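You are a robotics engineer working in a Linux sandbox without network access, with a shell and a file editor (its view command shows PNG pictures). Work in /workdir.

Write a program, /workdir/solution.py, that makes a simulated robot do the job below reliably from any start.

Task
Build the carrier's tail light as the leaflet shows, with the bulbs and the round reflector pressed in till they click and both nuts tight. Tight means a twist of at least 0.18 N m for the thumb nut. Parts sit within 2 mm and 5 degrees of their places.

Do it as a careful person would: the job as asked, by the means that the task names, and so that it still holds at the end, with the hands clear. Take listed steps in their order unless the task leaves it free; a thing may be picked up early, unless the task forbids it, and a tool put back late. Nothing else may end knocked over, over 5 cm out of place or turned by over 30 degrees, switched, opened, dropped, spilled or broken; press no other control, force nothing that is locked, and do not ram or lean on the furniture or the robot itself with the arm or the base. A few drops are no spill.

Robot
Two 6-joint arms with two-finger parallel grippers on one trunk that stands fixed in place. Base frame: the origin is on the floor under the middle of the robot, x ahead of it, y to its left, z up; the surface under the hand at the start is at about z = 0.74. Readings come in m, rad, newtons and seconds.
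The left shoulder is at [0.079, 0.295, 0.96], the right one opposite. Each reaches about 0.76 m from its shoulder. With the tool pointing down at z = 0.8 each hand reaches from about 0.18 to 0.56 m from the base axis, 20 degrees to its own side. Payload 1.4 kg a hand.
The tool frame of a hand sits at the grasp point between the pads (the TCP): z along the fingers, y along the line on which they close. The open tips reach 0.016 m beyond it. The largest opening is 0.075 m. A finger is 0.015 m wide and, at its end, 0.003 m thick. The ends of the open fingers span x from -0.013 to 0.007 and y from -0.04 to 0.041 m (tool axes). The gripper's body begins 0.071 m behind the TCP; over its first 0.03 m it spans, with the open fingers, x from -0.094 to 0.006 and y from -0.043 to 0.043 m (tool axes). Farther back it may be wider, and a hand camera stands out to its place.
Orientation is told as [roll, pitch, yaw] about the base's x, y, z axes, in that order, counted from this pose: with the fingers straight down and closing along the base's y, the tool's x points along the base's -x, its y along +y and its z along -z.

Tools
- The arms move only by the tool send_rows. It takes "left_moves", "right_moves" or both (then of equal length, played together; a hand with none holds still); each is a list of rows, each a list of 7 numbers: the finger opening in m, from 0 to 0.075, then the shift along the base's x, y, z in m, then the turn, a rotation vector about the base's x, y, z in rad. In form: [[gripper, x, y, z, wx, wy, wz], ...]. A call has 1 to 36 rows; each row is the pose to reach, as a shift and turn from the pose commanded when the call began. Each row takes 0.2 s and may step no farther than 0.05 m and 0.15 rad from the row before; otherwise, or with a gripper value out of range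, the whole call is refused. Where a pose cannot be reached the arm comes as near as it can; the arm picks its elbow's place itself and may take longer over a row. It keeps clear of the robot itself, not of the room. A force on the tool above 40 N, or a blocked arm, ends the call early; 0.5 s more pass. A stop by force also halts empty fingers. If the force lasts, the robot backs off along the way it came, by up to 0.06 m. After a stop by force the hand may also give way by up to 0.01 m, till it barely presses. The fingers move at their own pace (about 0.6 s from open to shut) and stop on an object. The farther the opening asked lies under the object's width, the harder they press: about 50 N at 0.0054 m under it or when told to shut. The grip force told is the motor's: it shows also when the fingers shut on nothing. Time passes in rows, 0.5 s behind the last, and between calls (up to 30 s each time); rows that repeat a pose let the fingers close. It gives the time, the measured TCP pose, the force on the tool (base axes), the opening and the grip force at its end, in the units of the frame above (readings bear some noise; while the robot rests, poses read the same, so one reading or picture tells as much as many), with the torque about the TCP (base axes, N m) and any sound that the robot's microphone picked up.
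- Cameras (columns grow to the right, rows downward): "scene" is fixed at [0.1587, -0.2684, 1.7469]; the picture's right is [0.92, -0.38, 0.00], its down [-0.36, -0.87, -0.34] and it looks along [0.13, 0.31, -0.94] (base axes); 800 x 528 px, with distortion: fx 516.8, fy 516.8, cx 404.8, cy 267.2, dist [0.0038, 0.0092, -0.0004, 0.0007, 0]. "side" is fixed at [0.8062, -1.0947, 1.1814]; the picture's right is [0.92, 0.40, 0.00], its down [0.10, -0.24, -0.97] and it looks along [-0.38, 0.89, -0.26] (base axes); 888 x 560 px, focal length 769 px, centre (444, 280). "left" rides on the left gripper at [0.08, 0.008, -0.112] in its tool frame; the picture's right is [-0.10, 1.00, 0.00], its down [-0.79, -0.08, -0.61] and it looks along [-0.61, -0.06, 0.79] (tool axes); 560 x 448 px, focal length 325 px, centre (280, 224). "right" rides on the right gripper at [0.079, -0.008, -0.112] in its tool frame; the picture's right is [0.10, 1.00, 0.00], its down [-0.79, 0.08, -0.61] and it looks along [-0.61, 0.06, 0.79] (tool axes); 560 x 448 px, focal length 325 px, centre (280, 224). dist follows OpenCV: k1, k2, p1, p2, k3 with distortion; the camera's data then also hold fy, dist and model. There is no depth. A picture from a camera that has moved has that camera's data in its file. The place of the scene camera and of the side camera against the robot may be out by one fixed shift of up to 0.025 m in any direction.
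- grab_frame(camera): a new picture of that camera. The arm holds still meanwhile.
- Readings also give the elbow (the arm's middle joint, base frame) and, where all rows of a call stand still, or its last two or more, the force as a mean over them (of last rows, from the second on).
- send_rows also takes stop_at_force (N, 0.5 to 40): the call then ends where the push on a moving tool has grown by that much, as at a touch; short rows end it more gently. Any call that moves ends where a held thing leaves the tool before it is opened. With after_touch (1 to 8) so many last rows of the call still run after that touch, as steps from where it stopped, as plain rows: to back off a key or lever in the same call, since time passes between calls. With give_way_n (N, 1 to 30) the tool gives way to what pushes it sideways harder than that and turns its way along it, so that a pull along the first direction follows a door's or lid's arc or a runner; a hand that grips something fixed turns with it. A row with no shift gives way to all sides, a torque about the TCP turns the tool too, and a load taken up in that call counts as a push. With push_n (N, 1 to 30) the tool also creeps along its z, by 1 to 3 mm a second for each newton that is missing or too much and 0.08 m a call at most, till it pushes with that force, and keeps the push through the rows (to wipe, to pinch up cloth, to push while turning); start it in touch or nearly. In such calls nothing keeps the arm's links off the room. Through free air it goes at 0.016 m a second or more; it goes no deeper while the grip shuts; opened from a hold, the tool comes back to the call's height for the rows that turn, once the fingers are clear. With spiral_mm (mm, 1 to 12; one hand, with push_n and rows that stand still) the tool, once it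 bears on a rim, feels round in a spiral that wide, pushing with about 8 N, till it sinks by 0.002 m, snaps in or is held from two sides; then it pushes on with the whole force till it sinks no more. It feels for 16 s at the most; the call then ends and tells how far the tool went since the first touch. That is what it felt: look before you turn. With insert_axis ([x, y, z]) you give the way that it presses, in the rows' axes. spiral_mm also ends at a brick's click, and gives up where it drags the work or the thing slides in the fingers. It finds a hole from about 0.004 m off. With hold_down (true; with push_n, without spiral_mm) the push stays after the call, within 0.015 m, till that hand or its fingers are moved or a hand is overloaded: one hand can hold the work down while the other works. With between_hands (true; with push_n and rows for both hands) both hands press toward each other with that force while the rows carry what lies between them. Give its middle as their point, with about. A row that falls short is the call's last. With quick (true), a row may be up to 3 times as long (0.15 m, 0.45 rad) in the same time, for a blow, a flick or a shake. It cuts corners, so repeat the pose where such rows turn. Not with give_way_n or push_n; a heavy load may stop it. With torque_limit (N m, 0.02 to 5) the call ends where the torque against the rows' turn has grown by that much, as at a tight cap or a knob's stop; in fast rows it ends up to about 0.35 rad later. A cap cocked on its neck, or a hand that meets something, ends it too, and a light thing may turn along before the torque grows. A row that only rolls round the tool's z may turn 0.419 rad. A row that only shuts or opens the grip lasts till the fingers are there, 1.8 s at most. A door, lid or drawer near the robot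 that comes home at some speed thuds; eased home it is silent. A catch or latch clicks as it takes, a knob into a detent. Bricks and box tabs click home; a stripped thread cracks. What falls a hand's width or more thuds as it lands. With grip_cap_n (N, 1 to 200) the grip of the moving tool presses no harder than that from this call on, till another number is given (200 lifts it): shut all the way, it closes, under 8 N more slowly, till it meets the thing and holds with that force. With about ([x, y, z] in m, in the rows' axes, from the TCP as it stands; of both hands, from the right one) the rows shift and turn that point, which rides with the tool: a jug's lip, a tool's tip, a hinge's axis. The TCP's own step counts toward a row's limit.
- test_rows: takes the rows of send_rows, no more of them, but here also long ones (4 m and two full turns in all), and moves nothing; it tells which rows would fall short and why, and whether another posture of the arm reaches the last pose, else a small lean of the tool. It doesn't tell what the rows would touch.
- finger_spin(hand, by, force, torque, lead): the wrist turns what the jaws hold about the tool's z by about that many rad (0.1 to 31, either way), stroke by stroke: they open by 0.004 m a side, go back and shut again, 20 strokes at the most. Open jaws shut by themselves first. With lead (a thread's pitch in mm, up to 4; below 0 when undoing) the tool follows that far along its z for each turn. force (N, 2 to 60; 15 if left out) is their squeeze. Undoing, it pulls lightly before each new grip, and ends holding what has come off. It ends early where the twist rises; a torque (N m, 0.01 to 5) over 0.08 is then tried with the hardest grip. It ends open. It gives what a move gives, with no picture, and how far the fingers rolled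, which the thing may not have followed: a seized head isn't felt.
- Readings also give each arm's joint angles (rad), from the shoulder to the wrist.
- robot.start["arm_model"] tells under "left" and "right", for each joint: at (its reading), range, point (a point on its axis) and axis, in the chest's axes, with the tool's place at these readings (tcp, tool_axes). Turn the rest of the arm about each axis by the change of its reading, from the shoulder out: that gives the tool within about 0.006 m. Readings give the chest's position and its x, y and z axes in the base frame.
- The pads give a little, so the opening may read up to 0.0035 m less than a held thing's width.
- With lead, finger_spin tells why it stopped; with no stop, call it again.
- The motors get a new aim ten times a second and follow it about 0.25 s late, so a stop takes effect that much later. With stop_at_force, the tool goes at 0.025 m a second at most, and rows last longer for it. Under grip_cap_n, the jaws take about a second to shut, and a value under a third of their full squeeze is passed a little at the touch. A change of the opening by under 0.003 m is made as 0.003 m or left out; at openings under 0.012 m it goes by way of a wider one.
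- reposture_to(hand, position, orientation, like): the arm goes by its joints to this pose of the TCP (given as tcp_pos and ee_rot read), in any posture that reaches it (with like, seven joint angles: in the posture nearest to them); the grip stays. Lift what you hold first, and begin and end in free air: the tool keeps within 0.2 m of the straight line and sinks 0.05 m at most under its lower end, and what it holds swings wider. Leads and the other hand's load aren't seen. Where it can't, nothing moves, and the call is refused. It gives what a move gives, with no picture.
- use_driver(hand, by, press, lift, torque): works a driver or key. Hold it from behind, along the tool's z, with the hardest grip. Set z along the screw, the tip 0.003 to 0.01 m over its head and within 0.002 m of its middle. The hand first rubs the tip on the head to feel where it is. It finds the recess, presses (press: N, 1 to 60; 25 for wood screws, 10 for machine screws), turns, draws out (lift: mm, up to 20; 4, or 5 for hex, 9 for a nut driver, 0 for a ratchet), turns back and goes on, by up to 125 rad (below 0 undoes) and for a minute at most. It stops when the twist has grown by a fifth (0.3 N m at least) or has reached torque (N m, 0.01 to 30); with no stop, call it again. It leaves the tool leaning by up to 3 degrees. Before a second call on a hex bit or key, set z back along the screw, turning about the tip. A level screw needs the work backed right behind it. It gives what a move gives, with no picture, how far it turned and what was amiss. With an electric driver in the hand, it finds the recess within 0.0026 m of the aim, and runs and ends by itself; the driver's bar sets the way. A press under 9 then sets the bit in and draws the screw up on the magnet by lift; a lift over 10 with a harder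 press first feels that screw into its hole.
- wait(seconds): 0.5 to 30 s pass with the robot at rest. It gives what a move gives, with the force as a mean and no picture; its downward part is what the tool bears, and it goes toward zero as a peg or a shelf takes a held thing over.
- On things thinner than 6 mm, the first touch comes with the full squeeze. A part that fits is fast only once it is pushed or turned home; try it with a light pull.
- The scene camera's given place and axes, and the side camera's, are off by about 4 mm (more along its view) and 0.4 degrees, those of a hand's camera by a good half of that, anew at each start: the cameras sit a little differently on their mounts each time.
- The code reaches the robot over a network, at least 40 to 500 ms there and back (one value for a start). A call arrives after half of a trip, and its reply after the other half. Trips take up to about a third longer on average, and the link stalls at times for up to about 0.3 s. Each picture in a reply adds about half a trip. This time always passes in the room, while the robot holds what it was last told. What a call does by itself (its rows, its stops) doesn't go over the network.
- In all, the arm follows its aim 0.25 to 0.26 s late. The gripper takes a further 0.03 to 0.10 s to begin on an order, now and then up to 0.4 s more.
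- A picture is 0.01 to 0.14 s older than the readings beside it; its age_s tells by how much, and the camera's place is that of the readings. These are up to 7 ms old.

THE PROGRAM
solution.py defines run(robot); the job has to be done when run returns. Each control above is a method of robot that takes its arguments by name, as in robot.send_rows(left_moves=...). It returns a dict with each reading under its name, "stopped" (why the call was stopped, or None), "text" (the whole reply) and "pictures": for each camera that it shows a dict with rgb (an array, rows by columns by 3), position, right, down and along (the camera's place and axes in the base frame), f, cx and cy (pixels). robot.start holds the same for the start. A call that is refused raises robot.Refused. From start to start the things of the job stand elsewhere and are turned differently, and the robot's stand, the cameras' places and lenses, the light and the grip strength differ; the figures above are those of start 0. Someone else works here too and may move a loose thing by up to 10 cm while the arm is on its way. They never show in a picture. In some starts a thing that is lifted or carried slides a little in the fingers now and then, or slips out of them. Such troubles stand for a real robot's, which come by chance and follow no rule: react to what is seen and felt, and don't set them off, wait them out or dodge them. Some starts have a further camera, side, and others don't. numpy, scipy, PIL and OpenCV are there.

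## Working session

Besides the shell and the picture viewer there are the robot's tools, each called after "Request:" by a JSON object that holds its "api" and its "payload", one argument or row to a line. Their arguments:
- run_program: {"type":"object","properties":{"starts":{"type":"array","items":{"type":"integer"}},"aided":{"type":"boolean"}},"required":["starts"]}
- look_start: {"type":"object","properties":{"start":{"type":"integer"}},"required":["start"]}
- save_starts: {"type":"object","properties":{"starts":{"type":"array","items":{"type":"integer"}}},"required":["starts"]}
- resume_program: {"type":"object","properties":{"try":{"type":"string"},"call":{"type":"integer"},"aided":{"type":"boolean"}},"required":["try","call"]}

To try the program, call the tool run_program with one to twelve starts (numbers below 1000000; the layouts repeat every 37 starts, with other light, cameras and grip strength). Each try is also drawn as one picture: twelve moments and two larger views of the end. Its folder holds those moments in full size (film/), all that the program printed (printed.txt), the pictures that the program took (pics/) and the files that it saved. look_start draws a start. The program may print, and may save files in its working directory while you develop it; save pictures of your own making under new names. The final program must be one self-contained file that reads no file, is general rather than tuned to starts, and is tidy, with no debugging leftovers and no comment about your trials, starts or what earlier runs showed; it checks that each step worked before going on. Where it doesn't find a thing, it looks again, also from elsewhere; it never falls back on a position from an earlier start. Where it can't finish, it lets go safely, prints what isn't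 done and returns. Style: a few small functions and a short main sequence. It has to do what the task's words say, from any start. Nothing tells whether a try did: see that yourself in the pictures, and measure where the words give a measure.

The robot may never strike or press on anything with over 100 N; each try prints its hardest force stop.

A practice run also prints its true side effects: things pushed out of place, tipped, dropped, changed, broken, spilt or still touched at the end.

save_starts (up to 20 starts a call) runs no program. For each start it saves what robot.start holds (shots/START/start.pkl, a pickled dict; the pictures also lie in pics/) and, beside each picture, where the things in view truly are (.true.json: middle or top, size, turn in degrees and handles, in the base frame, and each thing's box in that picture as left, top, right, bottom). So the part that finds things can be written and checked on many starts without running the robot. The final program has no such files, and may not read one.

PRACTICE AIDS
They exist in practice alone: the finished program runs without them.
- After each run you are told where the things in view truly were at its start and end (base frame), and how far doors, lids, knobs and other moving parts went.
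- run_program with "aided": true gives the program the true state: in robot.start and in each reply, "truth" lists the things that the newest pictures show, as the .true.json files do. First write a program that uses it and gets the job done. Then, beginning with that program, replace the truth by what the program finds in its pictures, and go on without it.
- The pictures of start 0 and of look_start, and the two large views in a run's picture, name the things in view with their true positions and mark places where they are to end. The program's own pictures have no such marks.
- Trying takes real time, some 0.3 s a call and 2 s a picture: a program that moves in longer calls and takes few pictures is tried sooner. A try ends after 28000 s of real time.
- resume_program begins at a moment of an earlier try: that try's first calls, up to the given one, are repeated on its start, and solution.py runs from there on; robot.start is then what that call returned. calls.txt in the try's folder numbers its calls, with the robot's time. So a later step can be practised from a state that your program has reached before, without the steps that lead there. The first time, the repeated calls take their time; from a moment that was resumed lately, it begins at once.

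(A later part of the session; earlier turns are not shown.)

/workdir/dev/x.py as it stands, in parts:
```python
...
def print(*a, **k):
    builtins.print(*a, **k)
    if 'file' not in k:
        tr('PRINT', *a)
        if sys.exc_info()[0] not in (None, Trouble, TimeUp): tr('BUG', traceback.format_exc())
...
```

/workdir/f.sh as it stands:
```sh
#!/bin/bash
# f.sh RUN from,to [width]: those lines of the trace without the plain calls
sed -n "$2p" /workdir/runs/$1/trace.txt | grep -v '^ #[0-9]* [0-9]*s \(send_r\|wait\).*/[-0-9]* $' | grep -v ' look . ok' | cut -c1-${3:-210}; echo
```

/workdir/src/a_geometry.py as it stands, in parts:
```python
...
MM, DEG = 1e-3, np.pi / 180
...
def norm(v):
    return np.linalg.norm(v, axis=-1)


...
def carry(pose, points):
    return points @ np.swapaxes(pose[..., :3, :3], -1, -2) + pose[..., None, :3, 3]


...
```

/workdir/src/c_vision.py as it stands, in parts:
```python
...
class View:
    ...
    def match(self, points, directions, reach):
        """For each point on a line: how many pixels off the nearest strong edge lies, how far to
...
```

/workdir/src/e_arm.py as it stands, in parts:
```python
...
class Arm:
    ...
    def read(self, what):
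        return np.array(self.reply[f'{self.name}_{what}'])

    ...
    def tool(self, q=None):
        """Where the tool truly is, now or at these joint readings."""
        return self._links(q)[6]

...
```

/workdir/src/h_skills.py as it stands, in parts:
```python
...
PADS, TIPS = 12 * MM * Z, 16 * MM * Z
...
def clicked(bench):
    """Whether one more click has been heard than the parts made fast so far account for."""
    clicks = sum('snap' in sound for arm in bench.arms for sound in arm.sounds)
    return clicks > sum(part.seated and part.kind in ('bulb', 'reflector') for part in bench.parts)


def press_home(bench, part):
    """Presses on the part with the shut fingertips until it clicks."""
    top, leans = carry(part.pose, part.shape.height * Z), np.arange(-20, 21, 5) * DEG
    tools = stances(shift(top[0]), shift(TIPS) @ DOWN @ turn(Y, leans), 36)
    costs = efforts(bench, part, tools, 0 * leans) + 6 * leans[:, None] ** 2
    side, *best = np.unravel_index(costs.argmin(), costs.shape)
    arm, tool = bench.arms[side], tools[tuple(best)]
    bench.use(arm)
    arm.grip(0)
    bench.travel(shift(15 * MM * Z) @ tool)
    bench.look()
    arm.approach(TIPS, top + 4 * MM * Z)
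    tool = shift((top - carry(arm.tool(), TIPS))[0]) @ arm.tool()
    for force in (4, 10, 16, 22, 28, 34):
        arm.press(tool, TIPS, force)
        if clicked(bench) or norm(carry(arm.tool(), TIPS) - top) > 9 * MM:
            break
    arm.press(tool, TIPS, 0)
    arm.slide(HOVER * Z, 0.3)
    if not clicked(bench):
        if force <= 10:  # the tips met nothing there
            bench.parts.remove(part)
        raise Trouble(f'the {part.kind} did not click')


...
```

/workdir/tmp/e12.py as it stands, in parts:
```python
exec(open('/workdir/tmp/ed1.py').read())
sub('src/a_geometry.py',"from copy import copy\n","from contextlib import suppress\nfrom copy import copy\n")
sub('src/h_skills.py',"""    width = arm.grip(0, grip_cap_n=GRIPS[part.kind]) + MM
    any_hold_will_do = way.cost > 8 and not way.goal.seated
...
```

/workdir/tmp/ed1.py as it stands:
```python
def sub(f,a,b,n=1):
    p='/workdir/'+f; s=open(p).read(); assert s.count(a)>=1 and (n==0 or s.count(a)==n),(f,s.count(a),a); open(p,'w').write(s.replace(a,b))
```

```bash
cd /workdir && p() { echo "=== $1 $2"; sed -n "$(( $2 - $3 )),$2p" runs/$1/trace.txt | cut -c1-190; }; p 036_start26 470 22; p 036_start26 1290 22; p 036_start31 681 22; p 036_start6 1234 22; p 036_start9 867 22
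```

```text
=== 036_start26 470
 #357 457s send_r r n1 [0.8 -1.1 0.7]  tcp[520.3 -35.9 840.9] F[ 9.6  7.5 -1.2] T-0.07 w0.0/23 
 #358 458s send_r r n1 [-2.3 -2.7 -0.2]  tcp[516.8 -39.4 838.8] F[5.4 4.2 0.3] T0.01 w0.0/22 
 #359 459s send_r r n1 [2.5 1.6 0.7]  tcp[517.6 -37.8 840.3] F[ 6.5  4.2 -0.1] T-0.07 w0.0/23 
 #360 460s send_r r n1 [1.6 0.2 0.7]  tcp[519.5 -37.5 840.6] F[ 9.5  6.5 -0.4] T0.08 w0.0/22 
 #361 461s send_r r n3 [-2.9 -1.7 -14.8]  tcp[517.9 -38.9 829.1] F[2.2 1.5 0.3] T0.03 w0.0/22 
 #362 462s send_r r n1 [1.4 1.2 0.3]  tcp[518.7 -38.9 826.9] F[-7.7 -6.7 -0.2] T-0.01 w0.0/23 
 #363 463s send_r r n1 [0.2 1.8 -0.4]  tcp[519.4 -37.6 824.7] F[ 4.5  3.3 -0.8] T-0.02 w0.0/22 
 #364 464s send_r r n1 [2.3 1.7 12.5]  tcp[519.3 -37.2 832.5] F[ 6.1  4.1 -2.6] T0.02 w0.0/22 
 #365 464s send_r r n1 [-4.7 -3.6 -12.7]  tcp[518.6 -37.8 830.5] F[2.4 2.2 0.3] T-0.05 w0.0/22 
 #366 465s send_r r n1 [0.8 0.1 0.3]  tcp[518.5 -37.7 830.4] F[1.  1.6 1.1] T0.02 w0.0/23 
 #367 466s send_r r n1 [0.8 0.1 0.3]  tcp[519.0 -36.7 829.5] F[ 7.9  6.8 -0.8] T0.07 w0.0/22 
 #368 467s send_r r n1 [0.3 -0.4 0.3]  tcp[519.2 -38.2 827.6] F[3.4 2.  0. ] T0.02 w0.0/22 
 #369 468s send_r r n1 [-0.2 1.1 -0.4]  tcp[518.9 -39.2 827.3] F[-10.2  -8.2  -0.1] T-0.03 w0.0/22 
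 #370 469s send_r r n1 [0.6 1.4 -0.1]  tcp[519.6 -37.3 827.5] F[0.6 0.5 0.5] T-0.03 w0.0/22 
 #371 470s send_r r n1 [-2.9 -3.0 -0.4]  tcp[517.0 -41.4 824.1] F[-9.6 -6.4 -0.6] T-0.02 w0.0/23 
 #372 471s send_r r n2 [3.1 0.7 11.0]  tcp[519.1 -38.6 832.5] F[-3.5 -3.1 -1.2] T-0.01 w0.0/23 
 #373 472s send_r r n1 [0.7 0.2 0.3]  tcp[519.5 -38.3 833.3] F[-1.8 -0.4  0.2] T0.00 w0.0/22 
   approached [-0.4 -111.9 811.3] miss [-0.4 -0.0 4.3]
 #374 473s send_r r n4 [-13.3 -3.4 -32.5]  tcp[514.7 -39.1 822.2] F[4.1 4.5 4.1] T0.00 w0.0/23 
 #375 474s send_r r n3 [-18.8 -5.6 -28.8]  tcp[513.0 -39.6 819.6] F[-8.5 -5.6 10.1] T-0.03 w0.0/22 
 #376 476s send_r r n5 [31.3 8.9 49.5]  tcp[516.5 -39.7 823.8] F[ 1.3  1.4 -0.4] T0.04 w0.0/22 
 #377 477s send_r r n3 [-0.0 -1.2 33.6]  tcp[517.1 -40.6 852.8] F[ 0.1 -0.1 -1. ] T0.00 w0.0/22 
PRINT trying again: the bulb did not click
=== 036_start26 1290
 #1043 look r ok tool [11.7 -114.1 843.4] corr [-0.5 1.2 -0.1] n 262 0.68
 #1044 1344s send_r r n7 [-16.3 -27.3 -7.9]  tcp[518.7 -67.8 836.9] F[ 9.   7.5 -1.4] T0.01 w75.0/0 
 #1045 look r ok tool [-5.2 -140.0 834.6] corr [0.5 -1.1 -0.8] n 110 0.78
   examined bulb white [-0.3 -112.0 789.0] tilt 0 belief 0.81 moved 2.0 ['bulb[0.0 -112.0 788.0] t0 z[0.77, 0.806]']
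 #1046 1348s send_r r n2 [0.0 0.0 0.0]  tcp[519.5 -68.7 837.6] F[ 1.8  2.1 -1.2] T0.01 w0.0/9 
 #1047 1350s send_r r n7 [0.1 33.3 -0.7]  tcp[520.2 -36.6 841.9] F[-1.5 -2.  -0.7] T-0.06 w0.0/8 
 #1048 look r ok tool [-2.5 -109.8 840.4] corr [0.3 -0.3 0.0] n 215 0.78
 #1049 1351s send_r r n1 [-1.5 -0.5 -0.5]  tcp[519.1 -37.3 840.8] F[-3.  -1.7 -0.6] T-0.02 w0.0/8 
 #1050 1352s send_r r n2 [-1.4 -0.8 -9.0]  tcp[518.8 -37.9 834.3] F[-1.5 -0.9  0.9] T-0.04 w0.0/8 
 #1051 1353s send_r r n1 [0.5 0.4 0.1]  tcp[518.7 -37.8 833.3] F[-2.1 -2.3  0.6] T-0.02 w0.0/9 
 #1052 1353s send_r r n1 [0.4 0.5 0.0]  tcp[519.4 -36.4 832.2] F[-1.8 -2.   0. ] T0.02 w0.0/9 
 #1053 1354s send_r r n1 [-1.0 -1.5 0.0]  tcp[519.4 -38.2 832.3] F[4.7 4.4 0.4] T0.00 w0.0/9 
 #1054 1355s send_r r n1 [0.5 0.5 -4.0]  tcp[518.8 -37.3 830.5] F[ 0.1 -1.2  0.8] T-0.02 w0.0/8 
 #1055 1356s send_r r n1 [0.5 -0.1 0.3]  tcp[518.9 -37.5 830.3] F[-0.6 -0.8  0. ] T0.01 w0.0/8 
 #1056 1357s send_r r n1 [0.4 -0.0 0.2]  tcp[519.4 -37.0 830.1] F[1.3 0.5 0. ] T0.00 w0.0/8 
 #1057 1358s send_r r n1 [-0.4 0.5 -2.1]  tcp[519.1 -36.8 828.8] F[ 1.  -0.3  0.8] T0.02 w0.0/8 
   approached [-0.3 -112.0 811.0] miss [-0.1 0.4 0.8]
 #1058 1359s send_r r n3 [-10.8 -3.1 -19.8]  tcp[516.8 -37.9 822.7] F[2.5 1.2 4.3] T0.05 w0.0/8 
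 #1059 1360s send_r r n3 [-19.6 -6.3 -29.2]  tcp[515.2 -37.8 821.0] F[-0.5  0.   9.3] T0.00 w0.0/9 
 #1060 1361s send_r r n3 [-21.5 -6.5 -26.8]  tcp[511.4 -37.6 818.2] F[-2.7 -1.9 15.9] T0.04 w0.0/9 
 #1061 1363s send_r r n7 [53.8 16.8 77.0]  tcp[518.5 -38.7 824.1] F[0.5 0.4 0. ] T0.00 w0.0/8 
 #1062 1365s send_r r n3 [-0.1 -1.7 32.4]  tcp[519.3 -39.9 853.0] F[-0.1  0.1 -1.8] T-0.04 w0.0/8 
PRINT trying again: the bulb did not click
=== 036_start31 681
 #527 705s send_r l n2 [0.0 0.0 0.0]  tcp[470.4 77.1 810.5] F[0.3 0.  1.1] T-0.03 w25.9/0 
 #528 706s send_r l n3 [3.0 -1.0 37.5]  tcp[473.1 76.6 841.5] F[ 1.7  0.1 -1.3] T0.01 w25.9/0 
   inserted bulb calls 16
CHECKPOINT 528 bulb4 cpu 70
 #529 709s send_r l n7 [-9.8 -9.5 -0.1]  tcp[465.6 65.5 849.7] F[ 0.  -0.1  2.1] T0.02 w25.9/0 
 #530 710s send_r l n2 [0.0 0.0 0.0]  tcp[464.2 66.2 847.3] F[-0.5 -0.6  0.1] T0.04 w74.9/0 
 #531 look l ok tool [-5.9 99.5 847.5] corr [-0.4 -0.0 0.4] n 152 0.76
 #532 713s send_r l n8 [-24.3 21.5 -7.8]  tcp[440.0 88.8 839.6] F[-10.4   2.8   0.3] T0.09 w74.9/0 
 #533 look l ok tool [-29.9 122.5 841.0] corr [0.5 0.4 0.5] n 146 0.84
   examined bulb white [0.4 111.6 790.3] tilt 1 belief 0.67 moved 1.1 ['bulb[0.0 112.0 788.0] t0 z[0.77, 0.806]']
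 #534 716s send_r l n2 [0.0 0.0 0.0]  tcp[440.1 89.0 837.6] F[ 0.2  0.9 -0.7] T-0.04 w0.0/14 
 #535 719s send_r l n10 [30.6 -13.4 2.5]  tcp[470.0 76.4 837.8] F[-4.5  3.   0.1] T-0.06 w0.0/14 
 #536 look l ok tool [0.5 112.3 836.1] corr [0.2 0.7 -1.0] n 111 0.71
 #537 720s send_r l n2 [-0.6 0.2 -12.9]  tcp[470.3 75.5 830.5] F[-4.4  1.8  0.1] T-0.02 w0.0/13 
 #538 721s send_r l n1 [-0.5 0.9 -0.2]  tcp[470.2 75.7 830.2] F[0.6 0.1 0.7] T0.00 w0.0/14 
 #539 722s send_r l n1 [0.2 0.5 -0.1]  tcp[470.2 76.3 829.6] F[-2.5  1.5  0.1] T0.01 w0.0/14 
   approached [0.5 112.0 812.3] miss [-0.1 -0.2 0.0]
 #540 723s send_r l n2 [-5.1 5.1 -15.3]  tcp[467.1 77.5 821.9] F[-8.6  3.9  3.7] T-0.03 w0.0/14 
 #541 725s send_r l n3 [-10.4 8.7 -20.9]  tcp[467.5 78.4 821.1] F[ 0.3 -0.1  9.7] T-0.01 w0.0/14 
 #542 726s send_r l n3 [-11.5 9.7 -19.9]  tcp[464.2 79.5 819.2] F[-1.5  0.1 14.4] T0.00 w0.0/14 
 #543 728s send_r l n5 [28.9 -24.6 55.4]  tcp[472.2 76.6 827.6] F[ 6.9 -3.3 -0.1] T0.03 w0.0/14 
 #544 729s send_r l n3 [0.3 0.4 31.3]  tcp[470.8 75.8 853.9] F[-2.6  2.2 -0.6] T-0.03 w0.0/14 
PRINT trying again: the bulb did not click
=== 036_start6 1234
 #982 1369s send_r r n3 [-6.4 12.9 8.0]  tcp[520.2 -22.5 846.0] F[ 4.9  1.1 -0.4] T-0.04 w26.0/0 
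 #983 1371s send_r r n2 [0.0 0.0 0.0]  tcp[518.9 -22.6 845.6] F[-1.7 -0.7  1.1] T0.01 w74.7/0 
 #984 look r ok tool [-5.5 -41.5 848.1] corr [0.1 1.0 -0.4] n 139 0.86
 #985 1374s send_r r n7 [-33.8 -7.4 -10.0]  tcp[486.1 -31.1 836.7] F[-0.8  0.1 -0.2] T-0.06 w74.7/0 
 #986 look r ok tool [-37.2 -51.0 839.4] corr [-0.0 -0.2 0.3] n 97 0.79
   examined bulb white [0.1 -55.9 789.4] tilt 1 belief 0.76 moved 0.4 ['bulb[0.0 -56.0 788.0] t0 z[0.77, 0.806]']
 #987 1378s send_r r n2 [0.0 0.0 0.0]  tcp[488.1 -32.4 840.9] F[ 9.4  2.7 -0.8] T0.10 w0.0/45 
 #988 1386s send_r r n32 [31.9 -4.0 -9.7]  tcp[519.8 -36.5 832.6] F[4.2 5.  0.3] T-0.08 w0.0/45 
 #989 look r ok tool [-6.5 -53.9 834.7] corr [-0.6 1.5 -0.1] n 181 0.72
 #990 1387s send_r r n1 [2.6 1.9 0.7]  tcp[520.8 -33.1 829.8] F[ 2.4  1.7 -0.5] T-0.04 w0.0/45 
 #991 1388s send_r r n1 [0.5 -2.0 1.0]  tcp[521.3 -35.5 831.1] F[-0.2 -0.6  0.6] T-0.01 w0.0/45 
 #992 1389s send_r r n1 [0.3 -0.4 0.3]  tcp[521.4 -35.4 831.7] F[-0.9 -1.8 -0.8] T0.00 w0.0/45 
 #993 1390s send_r r n2 [-1.7 -0.2 -11.4]  tcp[521.5 -35.0 825.5] F[ 1.  -0.3  0.8] T-0.01 w0.0/45 
 #994 1391s send_r r n1 [-0.1 -0.4 0.1]  tcp[521.1 -34.6 824.9] F[-1.4 -1.6  0.8] T-0.01 w0.0/45 
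 #995 1392s send_r r n1 [0.3 -0.4 0.3]  tcp[521.3 -35.0 825.3] F[ 7.4  6.8 -0.5] T-0.02 w0.0/45 
   approached [0.2 -56.3 811.4] miss [-0.1 0.5 1.2]
 #996 1394s send_r r n3 [-13.3 -2.9 -24.1]  tcp[519.3 -36.4 818.9] F[2.2 1.7 4.7] T0.03 w0.0/46 
 #997 1395s send_r r n4 [-21.9 -6.9 -31.1]  tcp[517.2 -37.3 816.9] F[-6.1 -5.5 10.5] T0.03 w0.0/46 
 #998 1397s send_r r n4 [-23.2 -7.4 -28.1]  tcp[514.2 -37.0 815.4] F[ 0.7  1.2 17.6] T0.03 w0.0/46 
 #999 1398s send_r r n4 [-24.4 -7.7 -25.2]  tcp[511.5 -38.8 812.6] F[-0.3  0.4 22.9] T0.02 w0.0/45 
 #1000 1401s send_r r n10 [83.1 26.3 106.8]  tcp[520.6 -36.1 821.2] F[3.6 4.2 0. ] T0.09 w0.0/46 
 #1001 1402s send_r r n3 [1.7 -1.3 33.5]  tcp[521.1 -37.0 848.9] F[ 9.1  8.8 -1. ] T0.00 w0.0/45 
PRINT trying again: the bulb did not click
=== 036_start9 867
   inserted bulb calls 14
CHECKPOINT 666 bulb2 cpu 86
 #667 834s send_r r n9 [12.0 -13.6 4.5]  tcp[436.7 -106.2 851.8] F[1.4 1.1 0.8] T-0.04 w26.2/0 
 #668 835s send_r r n2 [0.0 0.0 0.0]  tcp[436.7 -106.4 851.9] F[-1.1 -0.2  0.1] T-0.03 w74.9/0 
 #669 look r ok tool [9.1 -13.0 849.9] corr [1.0 0.1 0.4] n 127 0.73
 #670 837s send_r r n8 [-36.9 -7.4 -3.5]  tcp[399.5 -113.2 845.9] F[ 4.   4.2 -0.6] T0.06 w74.9/0 
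 #671 look r ok tool [-28.0 -19.8 841.5] corr [0.2 -0.5 0.1] n 66 0.74
   examined bulb white [0.1 -0.3 789.8] tilt 1 belief 0.78 moved 0.6 ['bulb[-0.0 0.0 788.0] t0 z[0.77, 0.806]']
 #672 840s send_r r n2 [0.0 0.0 0.0]  tcp[399.8 -113.2 845.2] F[-0.1  0.4 -0.6] T0.03 w0.0/29 
 #673 843s send_r r n12 [24.1 16.5 -10.0]  tcp[422.7 -97.8 833.3] F[-5.9 -3.5  0.2] T-0.10 w0.0/29 
 #674 look r ok tool [-1.6 -2.2 836.7] corr [-0.1 0.0 0.7] n 241 0.82
 #675 844s send_r r n1 [2.4 2.5 -0.3]  tcp[425.7 -94.9 834.1] F[ 0.3  2.5 -2.9] T-0.10 w0.0/30 
 #676 845s send_r r n1 [-1.5 -1.1 0.1]  tcp[423.9 -95.7 833.6] F[0.5 0.7 0.3] T-0.04 w0.0/29 
 #677 846s send_r r n2 [-0.8 -0.1 -13.6]  tcp[424.2 -95.4 824.2] F[-0.8 -0.2 -0.4] T-0.04 w0.0/30 
 #678 847s send_r r n1 [-0.7 -0.8 0.1]  tcp[424.1 -95.4 824.3] F[-0.6 -0.4  1.2] T-0.01 w0.0/29 
   approached [-0.2 -0.3 811.8] miss [0.2 0.4 -0.3]
 #679 848s send_r r n2 [-9.2 -2.1 -15.1]  tcp[420.9 -97.3 819.6] F[-2.  -1.3  5.4] T-0.01 w0.0/30 
 #680 849s send_r r n3 [-13.6 -4.7 -17.3]  tcp[420.1 -96.9 819.0] F[ 0.7 -0.5 11.4] T0.06 w0.0/29 
 #681 850s send_r r n3 [-14.8 -4.7 -16.3]  tcp[417.9 -99.1 818.3] F[ 0.7  1.2 17.5] T0.07 w0.0/29 
 #682 852s send_r r n3 [-12.9 -3.9 -15.3]  tcp[416.2 -99.7 817.3] F[-0.2 -1.2 23.2] T0.11 w0.0/29 
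 #683 854s send_r r n6 [50.3 17.1 61.3]  tcp[422.4 -95.5 820.4] F[4.6 2.5 1.7] T0.04 w0.0/30 
 #684 855s send_r r n3 [-0.5 -0.9 32.6]  tcp[422.2 -96.7 848.2] F[ 0.9  1.2 -1.9] T0.02 w0.0/29 
PRINT trying again: the bulb did not click
```

```bash
cd /workdir && cat > tmp/p1.py <<'E'
import re,glob,numpy as np
for d in sorted(glob.glob('runs/036_*'))+sorted(glob.glob('runs/032_*')):
    L=open(d+'/trace.txt').read().split('\n')
    calls={}
    for l in L:
        m=re.match(r' #(\d+) \d+s send_r . n\d+ \[.*?\] .*?tcp\[(.*?)\] F\[(.*?)\] T\S+ w\S+(.*)',l)
        if m: calls[int(m[1])]=(np.array(m[2].split(),float),np.array(m[3].split(),float),'snap' in m[4])
    seqs=[];prev=None
    for l in open(d+'/lags.txt'):
        a=l.split()
        if a[3]=='press':
            n=int(a[0])
            if prev!=n-1: seqs.append([n-1])
            seqs[-1].append(n); prev=n
    out=[]
    for s in seqs:
        p0=calls[s[0]][0]; last=s[-2]; p1=calls[s[1]][0]
        ok=any(calls[n][2] for n in s)
        d1=calls[last][0]-p1
        out.append('%s%d:%.0fN(%.0f,%.0f)'%('' if ok else 'X',len(s)-2,calls[last][1][2],np.hypot(*d1[:2]),d1[2]))
    print(d[5:],' '.join(out))
E
./py tmp/p1.py
```

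```text
036_start13 3:15N(2,-4) 4:22N(4,-5) X3:15N(4,-4) X3:16N(5,-4) X3:15N(3,-4) X3:16N(3,-4) 4:22N(3,-5) 3:16N(3,-4) 4:21N(3,-7) 4:21N(2,-4)
036_start19 4:22N(2,-5) 4:21N(3,-5) 4:22N(4,-7) 3:16N(2,-2) 3:17N(3,-2) 4:22N(2,-4)
036_start26 X2:10N(2,-3) 1:4N(0,0) 4:21N(2,-6) 3:16N(2,-5) 2:10N(1,-3) X3:16N(5,-4) X3:17N(5,-4) 1:3N(0,0) 3:16N(2,-4)
036_start31 3:16N(1,-3) X3:14N(4,-3) 4:21N(2,-5) 1:4N(0,0) 4:21N(4,-6) 4:22N(3,-6) 3:16N(2,-3)
036_start32 3:14N(1,-3) 4:21N(1,-4) 4:21N(2,-3) 4:21N(1,-3) 4:22N(1,-3) 4:21N(1,-3)
036_start33 3:15N(1,-4) 3:16N(4,-4) 3:15N(2,-4) 3:15N(2,-4) 4:21N(3,-6) 4:20N(2,-5)
036_start35 3:15N(1,-2) 4:21N(0,-2) 3:16N(2,-2) 4:22N(1,-2) 4:22N(1,-3) 3:16N(1,-2)
036_start36 3:15N(0,-3) 3:16N(1,-3) 3:16N(2,-3) 4:23N(2,-3) 1:4N(0,0) 4:21N(2,-3)
036_start6 4:22N(6,-6) 3:17N(2,-4) 3:16N(3,-4) 3:15N(3,-4) X4:23N(8,-6) 3:16N(3,-4) 4:21N(3,-4)
036_start9 3:18N(1,-1) 4:22N(3,-4) 3:16N(1,-2) X4:23N(5,-2) X4:23N(6,-2) 4:24N(4,-3) 4:24N(4,-4) 3:15N(1,-2)
032_start17 X6:32N(7,-10) 4:20N(1,-3) 3:15N(1,-2) 4:21N(1,-4) 4:22N(1,-4) 3:15N(2,-3) 4:20N(1,-3)
032_start18 4:22N(0,-2) 3:16N(0,-2) 3:16N(2,-2) 4:21N(1,-4) 4:22N(2,-4) 3:16N(2,-2)
032_start21 4:21N(4,-6) 4:21N(1,-4) 4:20N(1,-4) 4:21N(2,-5) 3:15N(2,-4) 4:21N(1,-4)
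032_start22 4:20N(1,-4) 4:22N(0,-2) 4:22N(1,-2) 3:17N(0,-2) 3:16N(1,-2) 4:23N(1,-2)
032_start23 4:23N(3,-7) 3:18N(1,-2) 3:16N(1,-3) X6:32N(9,-11) X5:28N(6,-11) 4:22N(4,-7) 4:22N(3,-4) 1:3N(0,0)
032_start24 3:14N(1,-3) 3:16N(1,-3) 3:16N(2,-3) 4:22N(3,-3) 3:17N(2,-2) 3:16N(2,-3)
032_start25 X5:27N(8,-6) 4:21N(1,-4) 4:22N(3,-4) 3:14N(2,-3) 4:20N(3,-5) 3:15N(2,-2) 3:14N(2,-3)
032_start28 3:16N(1,-2) 4:21N(1,-4) 4:20N(1,-3) 3:15N(0,-2) 3:15N(1,-2) 4:21N(1,-3)
032_start30 
032_start53 4:19N(1,-5) 4:21N(3,-5) 4:22N(3,-6) 3:17N(1,-4) 4:20N(3,-7) 4:20N(2,-4)
```

```bash
cd /workdir && cat > tmp/e1.py <<'E'
exec(open('/workdir/tmp/ed1.py').read())
sub('src/h_skills.py', "if clicked(bench) or norm(carry(arm.tool(), TIPS) - top) > 9 * MM:", "if clicked(bench) or norm(carry(arm.tool(), TIPS) - top) > (8 + 0.35 * force) * MM:  # the arm flexes")
E
./py tmp/e1.py; ./f.sh 036_start13 1290,1400 200; ./f.sh 036_start26 1010,1130 200
```

```text
   approached [-110.0 -100.0 753.0] miss [-0.2 -0.2 -1.3]
   touched down from [-0.2 -0.2 2.7] miss [0.3 0.6 0.4] 
CHECKPOINT 1048 bulb2 cpu 119
   examined bulb white [-110.9 -99.4 767.2] tilt 0 belief 0.55 moved 1.6 ['bulb[-111.0 -99.0 767.0] t0 z[0.749, 0.785]']
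PLAN bulb[-110.9 -99.3 749.2] ax(0.2 -0.3) white -> bulb[0.0 -112.0 769.0] ax(0.0 0.0) right cost 1.2 lean 0 width 19 tool z [-0.0, 0.01, -1.0]
   hover belief bulb 0.60 [-110.9 -99.5 767.3]
   approached [-111.6 -100.2 777.3] miss [0.5 0.0 -1.4]
   in hand bulb[-0.1 -0.3 38.5] ax(-1.5 0.2) moved [-0.1 -0.3 -0.2] belief 0.39  mid [-109.8 -98.2 797.3] tilt 1 ['bulb[-110.0 -98.0 797.0] t1 z[0.779, 0.815]']
   in hand bulb[-0.2 -0.7 38.6] ax(-1.0 0.7) moved [0.0 -0.2 0.1] belief 0.42  mid [-8.5 -107.1 821.7] tilt 2 ['bulb[-9.0 -106.0 823.0] t2 z[0.804, 0.841]', 'bulb[2.0 -113.0 789.0] t8 z[0.77, 0.808]']
   approached [0.0 -112.0 784.4] miss [-4.2 8.6 17.3]
PRINT trying again: the bulb does not go into its seat
   in hand bulb[0.5 -0.7 42.0] ax(-7.4 0.9) moved [-1.3 0.1 3.5] belief 0.34 OFF 6.7 mid [-4.4 -103.8 815.6] tilt 8 ['bulb[-5.0 -100.0 821.0] t4 z[0.803, 0.84]', 'bulb[1.0 -112.0 788.0] t1 z[0.77, 0.8
   in hand bulb[0.5 -0.5 41.6] ax(-7.9 1.0) moved [-0.1 0.3 -0.3] belief 0.39 OFF 3.6 mid [-105.2 -103.7 779.3] tilt 5 ['bulb[-107.0 -102.0 782.0] t7 z[0.763, 0.802]']
   approached [-111.2 -101.0 753.5] miss [3.5 2.0 4.0]
   touched down from [3.5 2.0 8.0] miss [2.1 0.4 -3.6] 
CHECKPOINT 1117 bulb2 cpu 121
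   examined bulb white [-109.2 -100.0 765.4] tilt 3 belief 0.51 moved 2.4 ['bulb[-109.0 -100.0 767.0] t0 z[0.749, 0.785]']
   examined bulb white [-0.0 -112.7 790.4] tilt 1 belief 0.81 moved 1.4 ['bulb[0.0 -112.0 788.0] t0 z[0.77, 0.806]']
PLAN bulb[-110.1 -100.1 747.4] ax(2.8 0.5) white -> bulb[0.0 -56.0 769.0] ax(0.0 0.0) left cost 1.4 lean 0 width 19 tool z [-0.05, -0.01, -1.0]
   hover belief bulb 0.46 [-110.7 -100.3 765.5]

   examined bulb white [-88.8 -142.2 767.4] tilt 1 belief 0.65 moved 3.8 ['bulb[-89.0 -142.0 767.0] t0 z[0.749, 0.785]']
PLAN bulb[-89.1 -142.2 749.4] ax(0.9 0.0) white -> bulb[0.0 -112.0 769.0] ax(0.0 0.0) right cost 2.4 lean 10 width 19 tool z [-0.07, 0.16, -0.98]
   hover belief bulb 0.68 [-89.0 -141.7 767.4]
   approached [-89.2 -140.9 777.6] miss [-0.6 -0.3 -1.0]
   in hand bulb[-4.9 0.7 37.7] ax(8.8 -1.2) moved [0.2 0.2 -0.0] belief 0.26  mid [-87.4 -141.2 798.8] tilt 2 ['bulb[-87.0 -141.0 799.0] t1 z[0.781, 0.817]']
   in hand bulb[-5.3 0.4 37.4] ax(9.4 -1.1) moved [-0.2 -0.3 -0.2] belief 0.51  mid [2.4 -113.7 823.7] tilt 1 ['bulb[3.0 -113.0 824.0] t2 z[0.806, 0.843]']
   approached [0.0 -112.0 784.4] miss [1.8 -0.0 19.7]
PRINT trying again: the bulb does not go into its seat
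   in hand bulb[-5.2 0.3 36.6] ax(10.2 -1.1) moved [0.3 -0.1 -0.8] belief 0.41  mid [3.1 -112.9 824.0] tilt 1 ['bulb[3.0 -112.0 824.0] t2 z[0.806, 0.843]']
   in hand bulb[-5.1 0.5 36.6] ax(10.2 -1.3) moved [0.2 0.1 0.0] belief 0.35  mid [-133.8 -30.3 779.2] tilt 5 ['bulb[-134.0 -30.0 778.0] t6 z[0.759, 0.797]']
   approached [-130.3 -28.5 753.5] miss [-0.3 -0.0 0.5]
   touched down from [-0.3 -0.0 4.5] miss [0.2 -0.1 0.7] 
CHECKPOINT 875 bulb2 cpu 92
   examined bulb white [-130.6 -27.8 767.7] tilt 0 belief 0.64 moved 2.4 ['bulb[-131.0 -27.0 767.0] t0 z[0.749, 0.785]']
PLAN bulb[-130.6 -27.8 749.7] ax(-0.0 0.1) white -> bulb[0.0 -56.0 769.0] ax(0.0 0.0) left cost 2.4 lean 10 width 19 tool z [-0.13, -0.11, -0.98]
   hover belief bulb 0.70 [-130.6 -27.5 767.7]
   approached [-131.3 -28.1 777.9] miss [0.2 -0.0 -0.9]
   in hand bulb[-4.9 -0.3 36.5] ax(9.3 0.8) moved [-0.1 0.1 0.1] belief 0.32  mid [-129.4 -26.8 799.2] tilt 1 ['bulb[-130.0 -27.0 799.0] t1 z[0.781, 0.818]']
   in hand bulb[-4.4 -0.2 36.2] ax(7.1 0.8) moved [-0.1 0.1 -0.3] belief 0.51  mid [-0.4 -56.5 821.7] tilt 2 ['bulb[-1.0 -57.0 822.0] t1 z[0.804, 0.841]']
   approached [0.0 -56.0 784.4] miss [-0.2 -0.1 -1.2]
   in hand bulb[-4.3 -0.2 36.2] ax(7.0 0.8) moved [0.0 -0.1 -0.1] belief 0.46  mid [-0.0 -55.5 800.8] tilt 2 ['bulb[-1.0 -56.0 802.0] t1 z[0.783, 0.82]']
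   step [-5.0] to mouth [0.1 -0.2 -3.7]
   touched down from [0.1 -0.2 6.7] miss [-0.2 -0.4 -0.1] 
   inserted bulb calls 18
CHECKPOINT 917 bulb2 cpu 94
```

```bash
cd /workdir && ./f.sh 036_start6 880,930 200; ./f.sh 036_start36 425,480 200; ./f.sh 036_start31 385,405 200; grep -n 'left the tool' runs/036_start31/trace.txt | cut -c1-100
```

```text
   approached [-160.3 -48.0 778.9] miss [0.0 -0.2 -2.9]
   in hand bulb[-7.8 -0.4 36.6] ax(14.5 0.8) moved [-0.3 -0.1 -0.3] belief 0.37  mid [-160.7 -49.0 799.8] tilt 1 ['bulb[-162.0 -49.0 798.0] t3 z[0.779, 0.816]']
PRINT trying again: the bulb sits wrong in the hand
   in hand bulb[-7.4 -0.5 36.1] ax(14.0 0.9) moved [0.3 -0.1 -0.6] belief 0.35  mid [-160.7 -48.9 800.2] tilt 1 ['bulb[-162.0 -49.0 798.0] t3 z[0.779, 0.816]']
   in hand bulb[-7.1 -0.6 35.9] ax(13.4 0.9) moved [0.0 -0.1 -0.2] belief 0.43 OFF 3.9 mid [-161.9 -50.4 781.8] tilt 4 ['bulb[-163.0 -50.0 778.0] t4 z[0.759, 0.797]']
   approached [-160.3 -51.5 753.5] miss [0.2 -0.3 -0.5]
   touched down from [0.2 -0.3 3.5] miss [0.1 -0.3 2.6] 
CHECKPOINT 744 bulb2 cpu 84

   examined bulb white [-76.9 -69.1 767.1] tilt 0 belief 0.65 moved 3.1 ['bulb[-77.0 -69.0 767.0] t0 z[0.749, 0.785]']
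PLAN bulb[-77.0 -69.1 749.1] ax(0.2 -0.0) white -> bulb[0.0 -112.0 769.0] ax(0.0 0.0) right cost 1.1 lean 0 width 19 tool z [-0.0, 0.0, -1.0]
   hover belief bulb 0.61 [-77.0 -68.8 767.2]
   approached [-77.7 -69.4 777.2] miss [0.4 -0.3 -1.7]
   in hand bulb[-3.2 -0.3 36.3] ax(0.1 0.5) moved [0.5 -0.1 0.1] belief 0.30  mid [-74.2 -67.9 799.2] tilt 1 ['bulb[-75.0 -68.0 800.0] t1 z[0.782, 0.818]']
PRINT trying again: the bulb sits wrong in the hand
   in hand bulb[-2.0 -0.1 35.1] ax(-0.6 0.4) moved [1.0 0.2 -1.2] belief 0.30  mid [-75.0 -68.4 800.3] tilt 1 ['bulb[-75.0 -68.0 800.0] t1 z[0.782, 0.818]']
   in hand bulb[-1.8 0.1 35.0] ax(-0.7 0.3) moved [0.1 0.1 -0.1] belief 0.39  mid [-80.9 -73.2 780.0] tilt 1 ['bulb[-81.0 -73.0 780.0] t1 z[0.761, 0.798]']
   approached [-80.0 -70.0 753.0] miss [0.0 0.0 4.3]
   touched down from [0.0 0.0 8.3] miss [-1.6 -1.0 0.4] 

   inserted cup calls 36
CHECKPOINT 304 cup1 cpu 39
   examined cup chrome [0.6 -112.9 782.5] tilt 2 belief 0.40 moved 2.0 ['cup[0.0 -113.0 780.0] t0 z[0.769, 0.791]']
CHECKPOINT 309 bulb5 cpu 40
   EXAMINE FAILED bulb white [-58.7 0.7 774.4] tilt 1 belief 0.21 moved 1.8 []
FIND [-58.4 -0.9 773.6]

1802: #1458 2024s send_r r n18 [-2.2 3.8 -2.6]  tcp[476.4 -175.6 805.6] F[ 0.6  0.8 -0.7] T0.03 w0.0
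1803:PRINT trying again: stopped in row 18 (right hand): the held thing left the tool; the commanded
1804: #1459 2025s send_r r n3 [2.4 0.3 33.0]  tcp[474.9 -175.7 810.2] F[ 0.4  0.4 -0.3] T0.00 w0.0/3
1805:PRINT trying again: stopped in row 1 (right hand): the held thing left the tool; the commanded 
```

```bash
cd /workdir && sed -n 1735,1830p runs/036_start31/trace.txt | cut -c1-200
```

```text
 #1391 1826s send_r r n2 [0.0 0.0 0.0]  tcp[470.7 -193.7 798.1] F[-6.  -1.4  1.3] T0.06 w32.5/0 
 #1392 1831s send_r r n18 [2.1 -3.5 2.5]  tcp[472.6 -197.3 800.5] F[-8.8 -3.   0.5] T-0.03 w32.5/0 
 #1393 1833s send_r r n2 [0.0 0.0 0.0] {'grip_cap_n': 12} tcp[472.5 -196.6 800.7] F[ 1.   0.6 -0.2] T-0.04 w24.5/12 
 #1394 1837s send_r r n18 [-1.9 3.5 -2.6]  tcp[473.3 -191.6 798.4] F[4.4 0.5 0. ] T0.10 w24.5/11 
 #1395 1838s send_r r n2 [0.0 0.0 0.0]  tcp[472.0 -192.1 798.4] F[-0.1 -0.4 -1. ] T0.01 w32.5/0 
 #1396 1843s send_r r n18 [2.1 -3.5 2.5]  tcp[473.6 -196.7 800.5] F[-4.  -0.6 -0.3] T-0.10 w32.5/0 
 #1397 1844s send_r r n2 [0.0 0.0 0.0] {'grip_cap_n': 12} tcp[473.1 -196.4 800.2] F[-1.6 -1.1  0.8] T-0.02 w25.4/10 
 #1398 1849s send_r r n18 [-2.1 3.6 -2.5]  tcp[472.8 -192.5 797.5] F[-3.2 -1.1  0.4] T0.14 w25.4/11 
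 #1399 1850s send_r r n2 [0.0 0.0 0.0]  tcp[472.7 -192.7 798.0] F[ 2.2  0.3 -1.2] T0.02 w32.3/0 
 #1400 1854s send_r r n18 [2.2 -3.8 2.5]  tcp[472.7 -197.7 798.8] F[7.1 1.7 0. ] T-0.07 w32.3/0 
 #1401 1856s send_r r n2 [0.0 0.0 0.0] {'grip_cap_n': 12} tcp[472.4 -196.6 799.3] F[-7.9 -2.9 -0.1] T0.01 w25.0/9 
 #1402 1860s send_r r n18 [-2.5 3.4 -2.5]  tcp[473.1 -192.5 796.9] F[3.6 0.3 0.8] T0.09 w24.8/8 
 #1403 1861s send_r r n2 [0.0 0.0 0.0]  tcp[472.0 -192.7 796.5] F[ 1.4  0.3 -1. ] T0.03 w32.8/0 
 #1404 1866s send_r r n18 [2.0 -3.2 2.6]  tcp[473.6 -196.3 801.9] F[-1.6 -1.6  0. ] T-0.07 w32.8/0 
 #1405 1867s send_r r n2 [0.0 0.0 0.0] {'grip_cap_n': 12} tcp[473.7 -195.9 801.9] F[-0.2 -1.  -0.8] T-0.03 w25.4/9 
 #1406 1872s send_r r n18 [-1.9 3.5 -2.6]  tcp[472.9 -192.8 799.0] F[3.4 0.2 0.7] T0.08 w25.4/9 
 #1407 1873s send_r r n2 [0.0 0.0 0.0]  tcp[472.7 -192.9 798.7] F[ 3.3  0.2 -0.4] T0.02 w32.3/0 
 #1408 1877s send_r r n18 [2.1 -3.6 2.5]  tcp[473.6 -196.6 800.5] F[ 9.4  2.4 -1.5] T-0.09 w32.3/0 
 #1409 1879s send_r r n2 [0.0 0.0 0.0] {'grip_cap_n': 12} tcp[472.5 -196.5 801.2] F[ 0.8 -1.   0.4] T0.00 w25.1/9 
 #1410 1883s send_r r n18 [-2.2 3.3 -2.6]  tcp[473.2 -192.1 798.6] F[4.3 0.1 0.2] T0.11 w25.1/9 
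 #1411 1884s send_r r n2 [0.0 0.0 0.0]  tcp[472.2 -192.8 797.8] F[2.7 0.  0. ] T0.01 w32.2/0 
 #1412 1889s send_r r n18 [2.1 -3.4 2.6]  tcp[473.8 -196.8 801.8] F[-4.5 -1.2 -0.4] T-0.08 w32.2/0 
 #1413 1890s send_r r n2 [0.0 0.0 0.0] {'grip_cap_n': 12} tcp[474.0 -196.3 802.0] F[ 3.7 -0.1 -0.2] T0.03 w25.3/12 
 #1414 1895s send_r r n18 [-2.0 3.1 -2.6]  tcp[472.5 -192.9 798.9] F[-1.1 -1.7  1.3] T0.11 w25.3/11 
 #1415 1896s send_r r n2 [0.0 0.0 0.0]  tcp[471.9 -193.5 798.7] F[ 2.3  0.  -0.8] T0.01 w32.2/0 
 #1416 1900s send_r r n18 [2.2 -3.5 2.7]  tcp[473.6 -197.2 800.3] F[ 4.9  1.4 -0.3] T-0.04 w32.2/0 
 #1417 1902s send_r r n2 [0.0 0.0 0.0] {'grip_cap_n': 12} tcp[472.6 -196.9 800.4] F[2.  0.7 0.5] T0.02 w25.3/11 
 #1418 1906s send_r r n18 [-2.2 4.0 -2.6]  tcp[472.7 -191.7 797.4] F[-4.9 -1.8  0.4] T0.12 w25.3/11 
 #1419 1908s send_r r n2 [0.0 0.0 0.0]  tcp[471.1 -193.0 797.0] F[-0.9 -0.6 -1.3] T0.00 w32.2/0 
 #1420 1912s send_r r n18 [2.1 -3.5 2.5]  tcp[472.9 -197.5 799.8] F[ 4.1  1.4 -0.8] T-0.09 w32.2/0 
 #1421 1913s send_r r n2 [0.0 0.0 0.0] {'grip_cap_n': 12} tcp[472.6 -196.7 801.3] F[2.3 0.7 0.7] T-0.03 w25.1/11 
 #1422 1918s send_r r n18 [-2.1 3.3 -2.6]  tcp[473.5 -192.9 799.2] F[9.  1.7 0.1] T-0.02 w25.0/10 
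 #1423 1919s send_r r n2 [0.0 0.0 0.0]  tcp[471.3 -193.1 797.5] F[ 1.8 -0.5 -0.3] T0.02 w32.8/0 
 #1424 1923s send_r r n18 [2.2 -3.7 2.6]  tcp[473.4 -196.8 801.2] F[-8.4 -2.7  0.8] T-0.05 w32.8/0 
 #1425 1925s send_r r n2 [0.0 0.0 0.0] {'grip_cap_n': 12} tcp[473.5 -196.3 801.5] F[-3.7 -0.7  0.1] T0.01 w25.3/13 
 #1426 1929s send_r r n18 [-2.1 3.5 -2.6]  tcp[473.2 -193.6 798.7] F[7.  1.  0.5] T0.14 w25.3/14 
 #1427 1930s send_r r n2 [0.0 0.0 0.0]  tcp[472.7 -192.8 798.6] F[ 1.7 -0.2 -0.5] T0.03 w32.3/0 
 #1428 1935s send_r r n18 [2.0 -3.0 2.6]  tcp[472.6 -197.0 800.3] F[-1.9  0.2 -0.4] T-0.08 w32.3/0 
 #1429 1937s send_r r n2 [0.0 0.0 0.0] {'grip_cap_n': 12} tcp[472.1 -197.0 799.2] F[ 3.   1.1 -0.2] T-0.04 w24.5/11 
 #1430 1941s send_r r n18 [-2.0 3.1 -2.5]  tcp[473.0 -192.3 796.5] F[ 2.3 -0.2 -0.5] T0.05 w24.5/12 
 #1431 1942s send_r r n2 [0.0 0.0 0.0]  tcp[472.5 -192.4 796.3] F[ 2.4 -0.5 -1.1] T0.03 w32.5/0 
 #1432 1947s send_r r n18 [2.0 -3.3 2.5]  tcp[473.9 -196.5 801.2] F[-3.7 -1.2  0.3] T-0.09 w32.5/0 
 #1433 1948s send_r r n2 [0.0 0.0 0.0] {'grip_cap_n': 12} tcp[473.8 -196.0 801.4] F[-1.3 -0.9 -0.7] T-0.05 w25.4/11 
 #1434 1952s send_r r n18 [-2.1 3.5 -2.5]  tcp[472.7 -193.2 798.5] F[-4.3 -2.6  1.5] T0.10 w25.4/11 
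 #1435 1954s send_r r n2 [0.0 0.0 0.0]  tcp[472.6 -193.6 798.5] F[ 1.8 -0.6 -0.9] T0.01 w32.3/0 
 #1436 1958s send_r r n18 [2.3 -4.1 2.6]  tcp[473.3 -198.0 800.6] F[-3.6 -0.6  0.5] T-0.07 w32.3/0 
 #1437 1960s send_r r n2 [0.0 0.0 0.0] {'grip_cap_n': 12} tcp[472.6 -196.6 800.7] F[-1.4 -0.7  0.2] T0.02 w25.0/8 
 #1438 1964s send_r r n18 [-2.3 3.9 -2.7]  tcp[473.3 -192.0 798.2] F[5.7 0.5 0.8] T0.07 w24.8/7 
 #1439 1965s send_r r n2 [0.0 0.0 0.0]  tcp[471.1 -193.5 797.6] F[-4.3 -0.8  0.5] T-0.03 w32.8/0 
 #1440 1970s send_r r n18 [2.1 -3.4 2.7]  tcp[473.2 -197.6 800.6] F[ 0.4 -0.2  0.1] T-0.04 w32.8/0 
 #1441 1971s send_r r n2 [0.0 0.0 0.0] {'grip_cap_n': 12} tcp[472.6 -197.1 800.2] F[-0.8 -0.3 -0.5] T-0.02 w25.4/13 
 #1442 1976s send_r r n18 [-2.3 4.0 -2.6]  tcp[472.8 -191.7 797.2] F[ 1.  -0.7 -0.8] T0.06 w25.3/13 
 #1443 1977s send_r r n2 [0.0 0.0 0.0]  tcp[472.1 -192.1 797.5] F[ 2.   0.1 -0.8] T0.02 w32.3/0 
 #1444 1981s send_r r n18 [2.1 -3.5 2.5]  tcp[473.8 -195.9 801.7] F[ 3.5  1.3 -1. ] T-0.08 w32.3/0 
 #1445 1983s send_r r n2 [0.0 0.0 0.0] {'grip_cap_n': 12} tcp[473.4 -195.9 801.6] F[ 0.1 -0.7 -0.9] T0.00 w25.1/9 
 #1446 1987s send_r r n18 [-2.0 3.0 -2.6]  tcp[472.9 -193.6 798.8] F[ 5.5  1.4 -0.5] T0.06 w25.1/9 
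 #1447 1989s send_r r n2 [0.0 0.0 0.0]  tcp[471.5 -193.4 798.5] F[-0.8  0.1 -0.4] T0.03 w32.2/0 
 #1448 1993s send_r r n18 [2.1 -3.3 2.7]  tcp[474.0 -196.4 801.6] F[10.7  3.3 -0.9] T-0.05 w32.2/0 
 #1449 1995s send_r r n2 [0.0 0.0 0.0] {'grip_cap_n': 12} tcp[472.8 -196.4 801.0] F[-1.9 -0.9 -0.1] T-0.06 w25.3/11 
 #1450 1999s send_r r n18 [-2.1 3.4 -2.6]  tcp[474.3 -189.1 798.5] F[ 5.2  1.2 -0.3] T0.13 w25.6/13 
 #1451 2000s send_r r n2 [0.0 0.0 0.0]  tcp[473.9 -189.5 798.0] F[ 3.5  1.8 -0.3] T0.10 w32.5/0 
 #1452 2005s send_r r n18 [2.0 -3.0 2.6]  tcp[473.3 -195.8 800.4] F[ 5.8  1.7 -0.7] T-0.10 w32.5/0 
 #1453 2006s send_r r n2 [0.0 0.0 0.0] {'grip_cap_n': 12} tcp[472.5 -196.5 801.1] F[-2.  -0.7  0.4] T-0.02 w24.6/11 
 #1454 2011s send_r r n18 [-2.2 2.9 -2.5]  tcp[471.9 -193.7 798.5] F[-4.5 -1.5 -0.3] T0.17 w25.4/14 
 #1455 2012s send_r r n2 [0.0 0.0 0.0]  tcp[471.9 -194.0 798.6] F[ 2.   0.2 -0.1] T0.03 w32.3/0 
 #1456 2016s send_r r n18 [2.1 -3.3 2.6]  tcp[472.0 -196.5 799.9] F[ 6.9  2.2 -0.8] T-0.06 w32.3/0 
 #1457 2018s send_r r n2 [0.0 0.0 0.0] {'grip_cap_n': 12} tcp[471.5 -196.7 799.5] F[-4.  -1.6  0.5] T-0.06 w24.3/16 
 #1458 2024s send_r r n18 [-2.2 3.8 -2.6]  tcp[476.4 -175.6 805.6] F[ 0.6  0.8 -0.7] T0.03 w0.0/36 stopped in row 18 (right hand): the held thing left the tool; the commanded pose is now the measured 
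PRINT trying again: stopped in row 18 (right hand): the held thing left the tool; the commanded pose is now the measured one
 #1459 2025s send_r r n3 [2.4 0.3 33.0]  tcp[474.9 -175.7 810.2] F[ 0.4  0.4 -0.3] T0.00 w0.0/37 stopped in row 1 (right hand): the held thing left the tool; the commanded pose is now the measured one
PRINT trying again: stopped in row 1 (right hand): the held thing left the tool; the commanded pose is now the measured one
 #1460 2026s send_r r n3 [0.1 -0.4 30.1]  tcp[473.9 -176.3 836.2] F[-0.3 -0.2 -2.3] T0.00 w0.0/36 
CHECKPOINT 1460 nut2 cpu 147
 #1461 2028s send_r r n5 [-9.7 -4.2 3.6]  tcp[466.5 -180.4 846.4] F[-1.3  0.5  1.1] T-0.06 w0.0/36 
 #1462 2030s send_r r n2 [0.0 0.0 0.0]  tcp[465.5 -180.8 844.2] F[0.6 0.1 0.4] T0.00 w75.0/0 
 #1463 look r ok tool [-4.6 -154.9 850.6] corr [-0.3 0.0 0.0] n 184 0.72
 #1464 2033s send_r r n10 [-30.2 -26.2 -5.6]  tcp[435.0 -207.8 839.5] F[-8.7 -0.6  1.4] T-0.01 w75.0/0 
 #1465 look r ok tool [-34.9 -180.8 845.2] corr [0.0 -0.7 0.9] n 195 0.71
   examined nut brass [0.2 -168.7 785.0] tilt 0 belief 0.75 moved 5.6 []
 #1466 2037s send_r r n2 [0.0 0.0 0.0]  tcp[434.8 -207.7 838.4] F[ 0.6 -0.4  0.3] T0.00 w33.0/0 
 #1467 2039s send_r r n7 [40.1 12.5 -8.0]  tcp[474.3 -196.0 832.7] F[-1.3  0.   0.8] T-0.05 w33.0/0 
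 #1468 look r ok tool [-0.7 -168.4 832.4] corr [-0.4 0.2 0.2] n 206 0.86
 #1469 2041s send_r r n3 [-3.6 -1.0 -12.7]  tcp[472.9 -195.9 821.8] F[0.7 0.1 0.4] T-0.02 w33.0/0 
 #1470 2042s send_r r n1 [0.8 0.2 -0.2]  tcp[472.7 -196.1 821.5] F[-1.1 -0.7  0.4] T0.01 w33.0/0 
 #1471 2042s send_r r n1 [1.0 0.3 -0.2]  tcp[473.6 -196.0 820.2] F[-2.3 -0.3  1.2] T0.00 w33.0/0 
 #1472 2044s send_r r n2 [-0.8 -0.1 -9.5]  tcp[474.4 -196.0 811.7] F[ 5.2  3.2 -0.1] T0.03 w33.0/0 
 #1473 2045s send_r r n3 [-0.1 0.1 -9.7]  tcp[473.4 -195.7 801.9] F[ 0.2 -0.5  0.3] T0.00 w33.0/0 
   approached [-0.9 -168.3 789.0] miss [-0.4 -0.0 0.4]
 #1474 2046s send_r r n2 [0.0 0.0 0.0] {'grip_cap_n': 12} tcp[472.7 -196.3 800.1] F[ 1.  -0.2  0.6] T0.01 w25.1/11 
 #1475 2051s send_r r n18 [-0.9 2.2 2.2]  tcp[472.6 -193.6 798.4] F[ 3.4  0.5 -0.9] T0.14 w25.3/12 
 #1476 2052s send_r r n2 [0.0 0.0 0.0]  tcp[472.8 -193.8 798.2] F[ 2.9 -0.3 -0.8] T0.06 w32.2/0 
 #1477 2056s send_r r n18 [1.9 -3.2 2.8]  tcp[472.4 -197.7 799.7] F[ 4.8  1.2 -0.8] T-0.05 w32.2/0 
 #1478 2058s send_r r n2 [0.0 0.0 0.0] {'grip_cap_n': 12} tcp[472.4 -197.3 800.2] F[-2.2 -0.9 -0.2] T0.02 w25.1/10 
 #1479 2062s send_r r n18 [-2.2 3.7 -2.6]  tcp[472.7 -192.4 798.3] F[5.6 1.7 0.7] T0.20 w25.3/11 
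 #1480 2064s send_r r n2 [0.0 0.0 0.0]  tcp[472.0 -192.9 798.4] F[ 1.9  0.4 -0.3] T0.05 w32.2/0 
 #1481 2068s send_r r n18 [2.0 -3.1 2.6]  tcp[473.5 -197.0 800.7] F[ 6.3  1.9 -1.1] T-0.04 w32.2/0 
```

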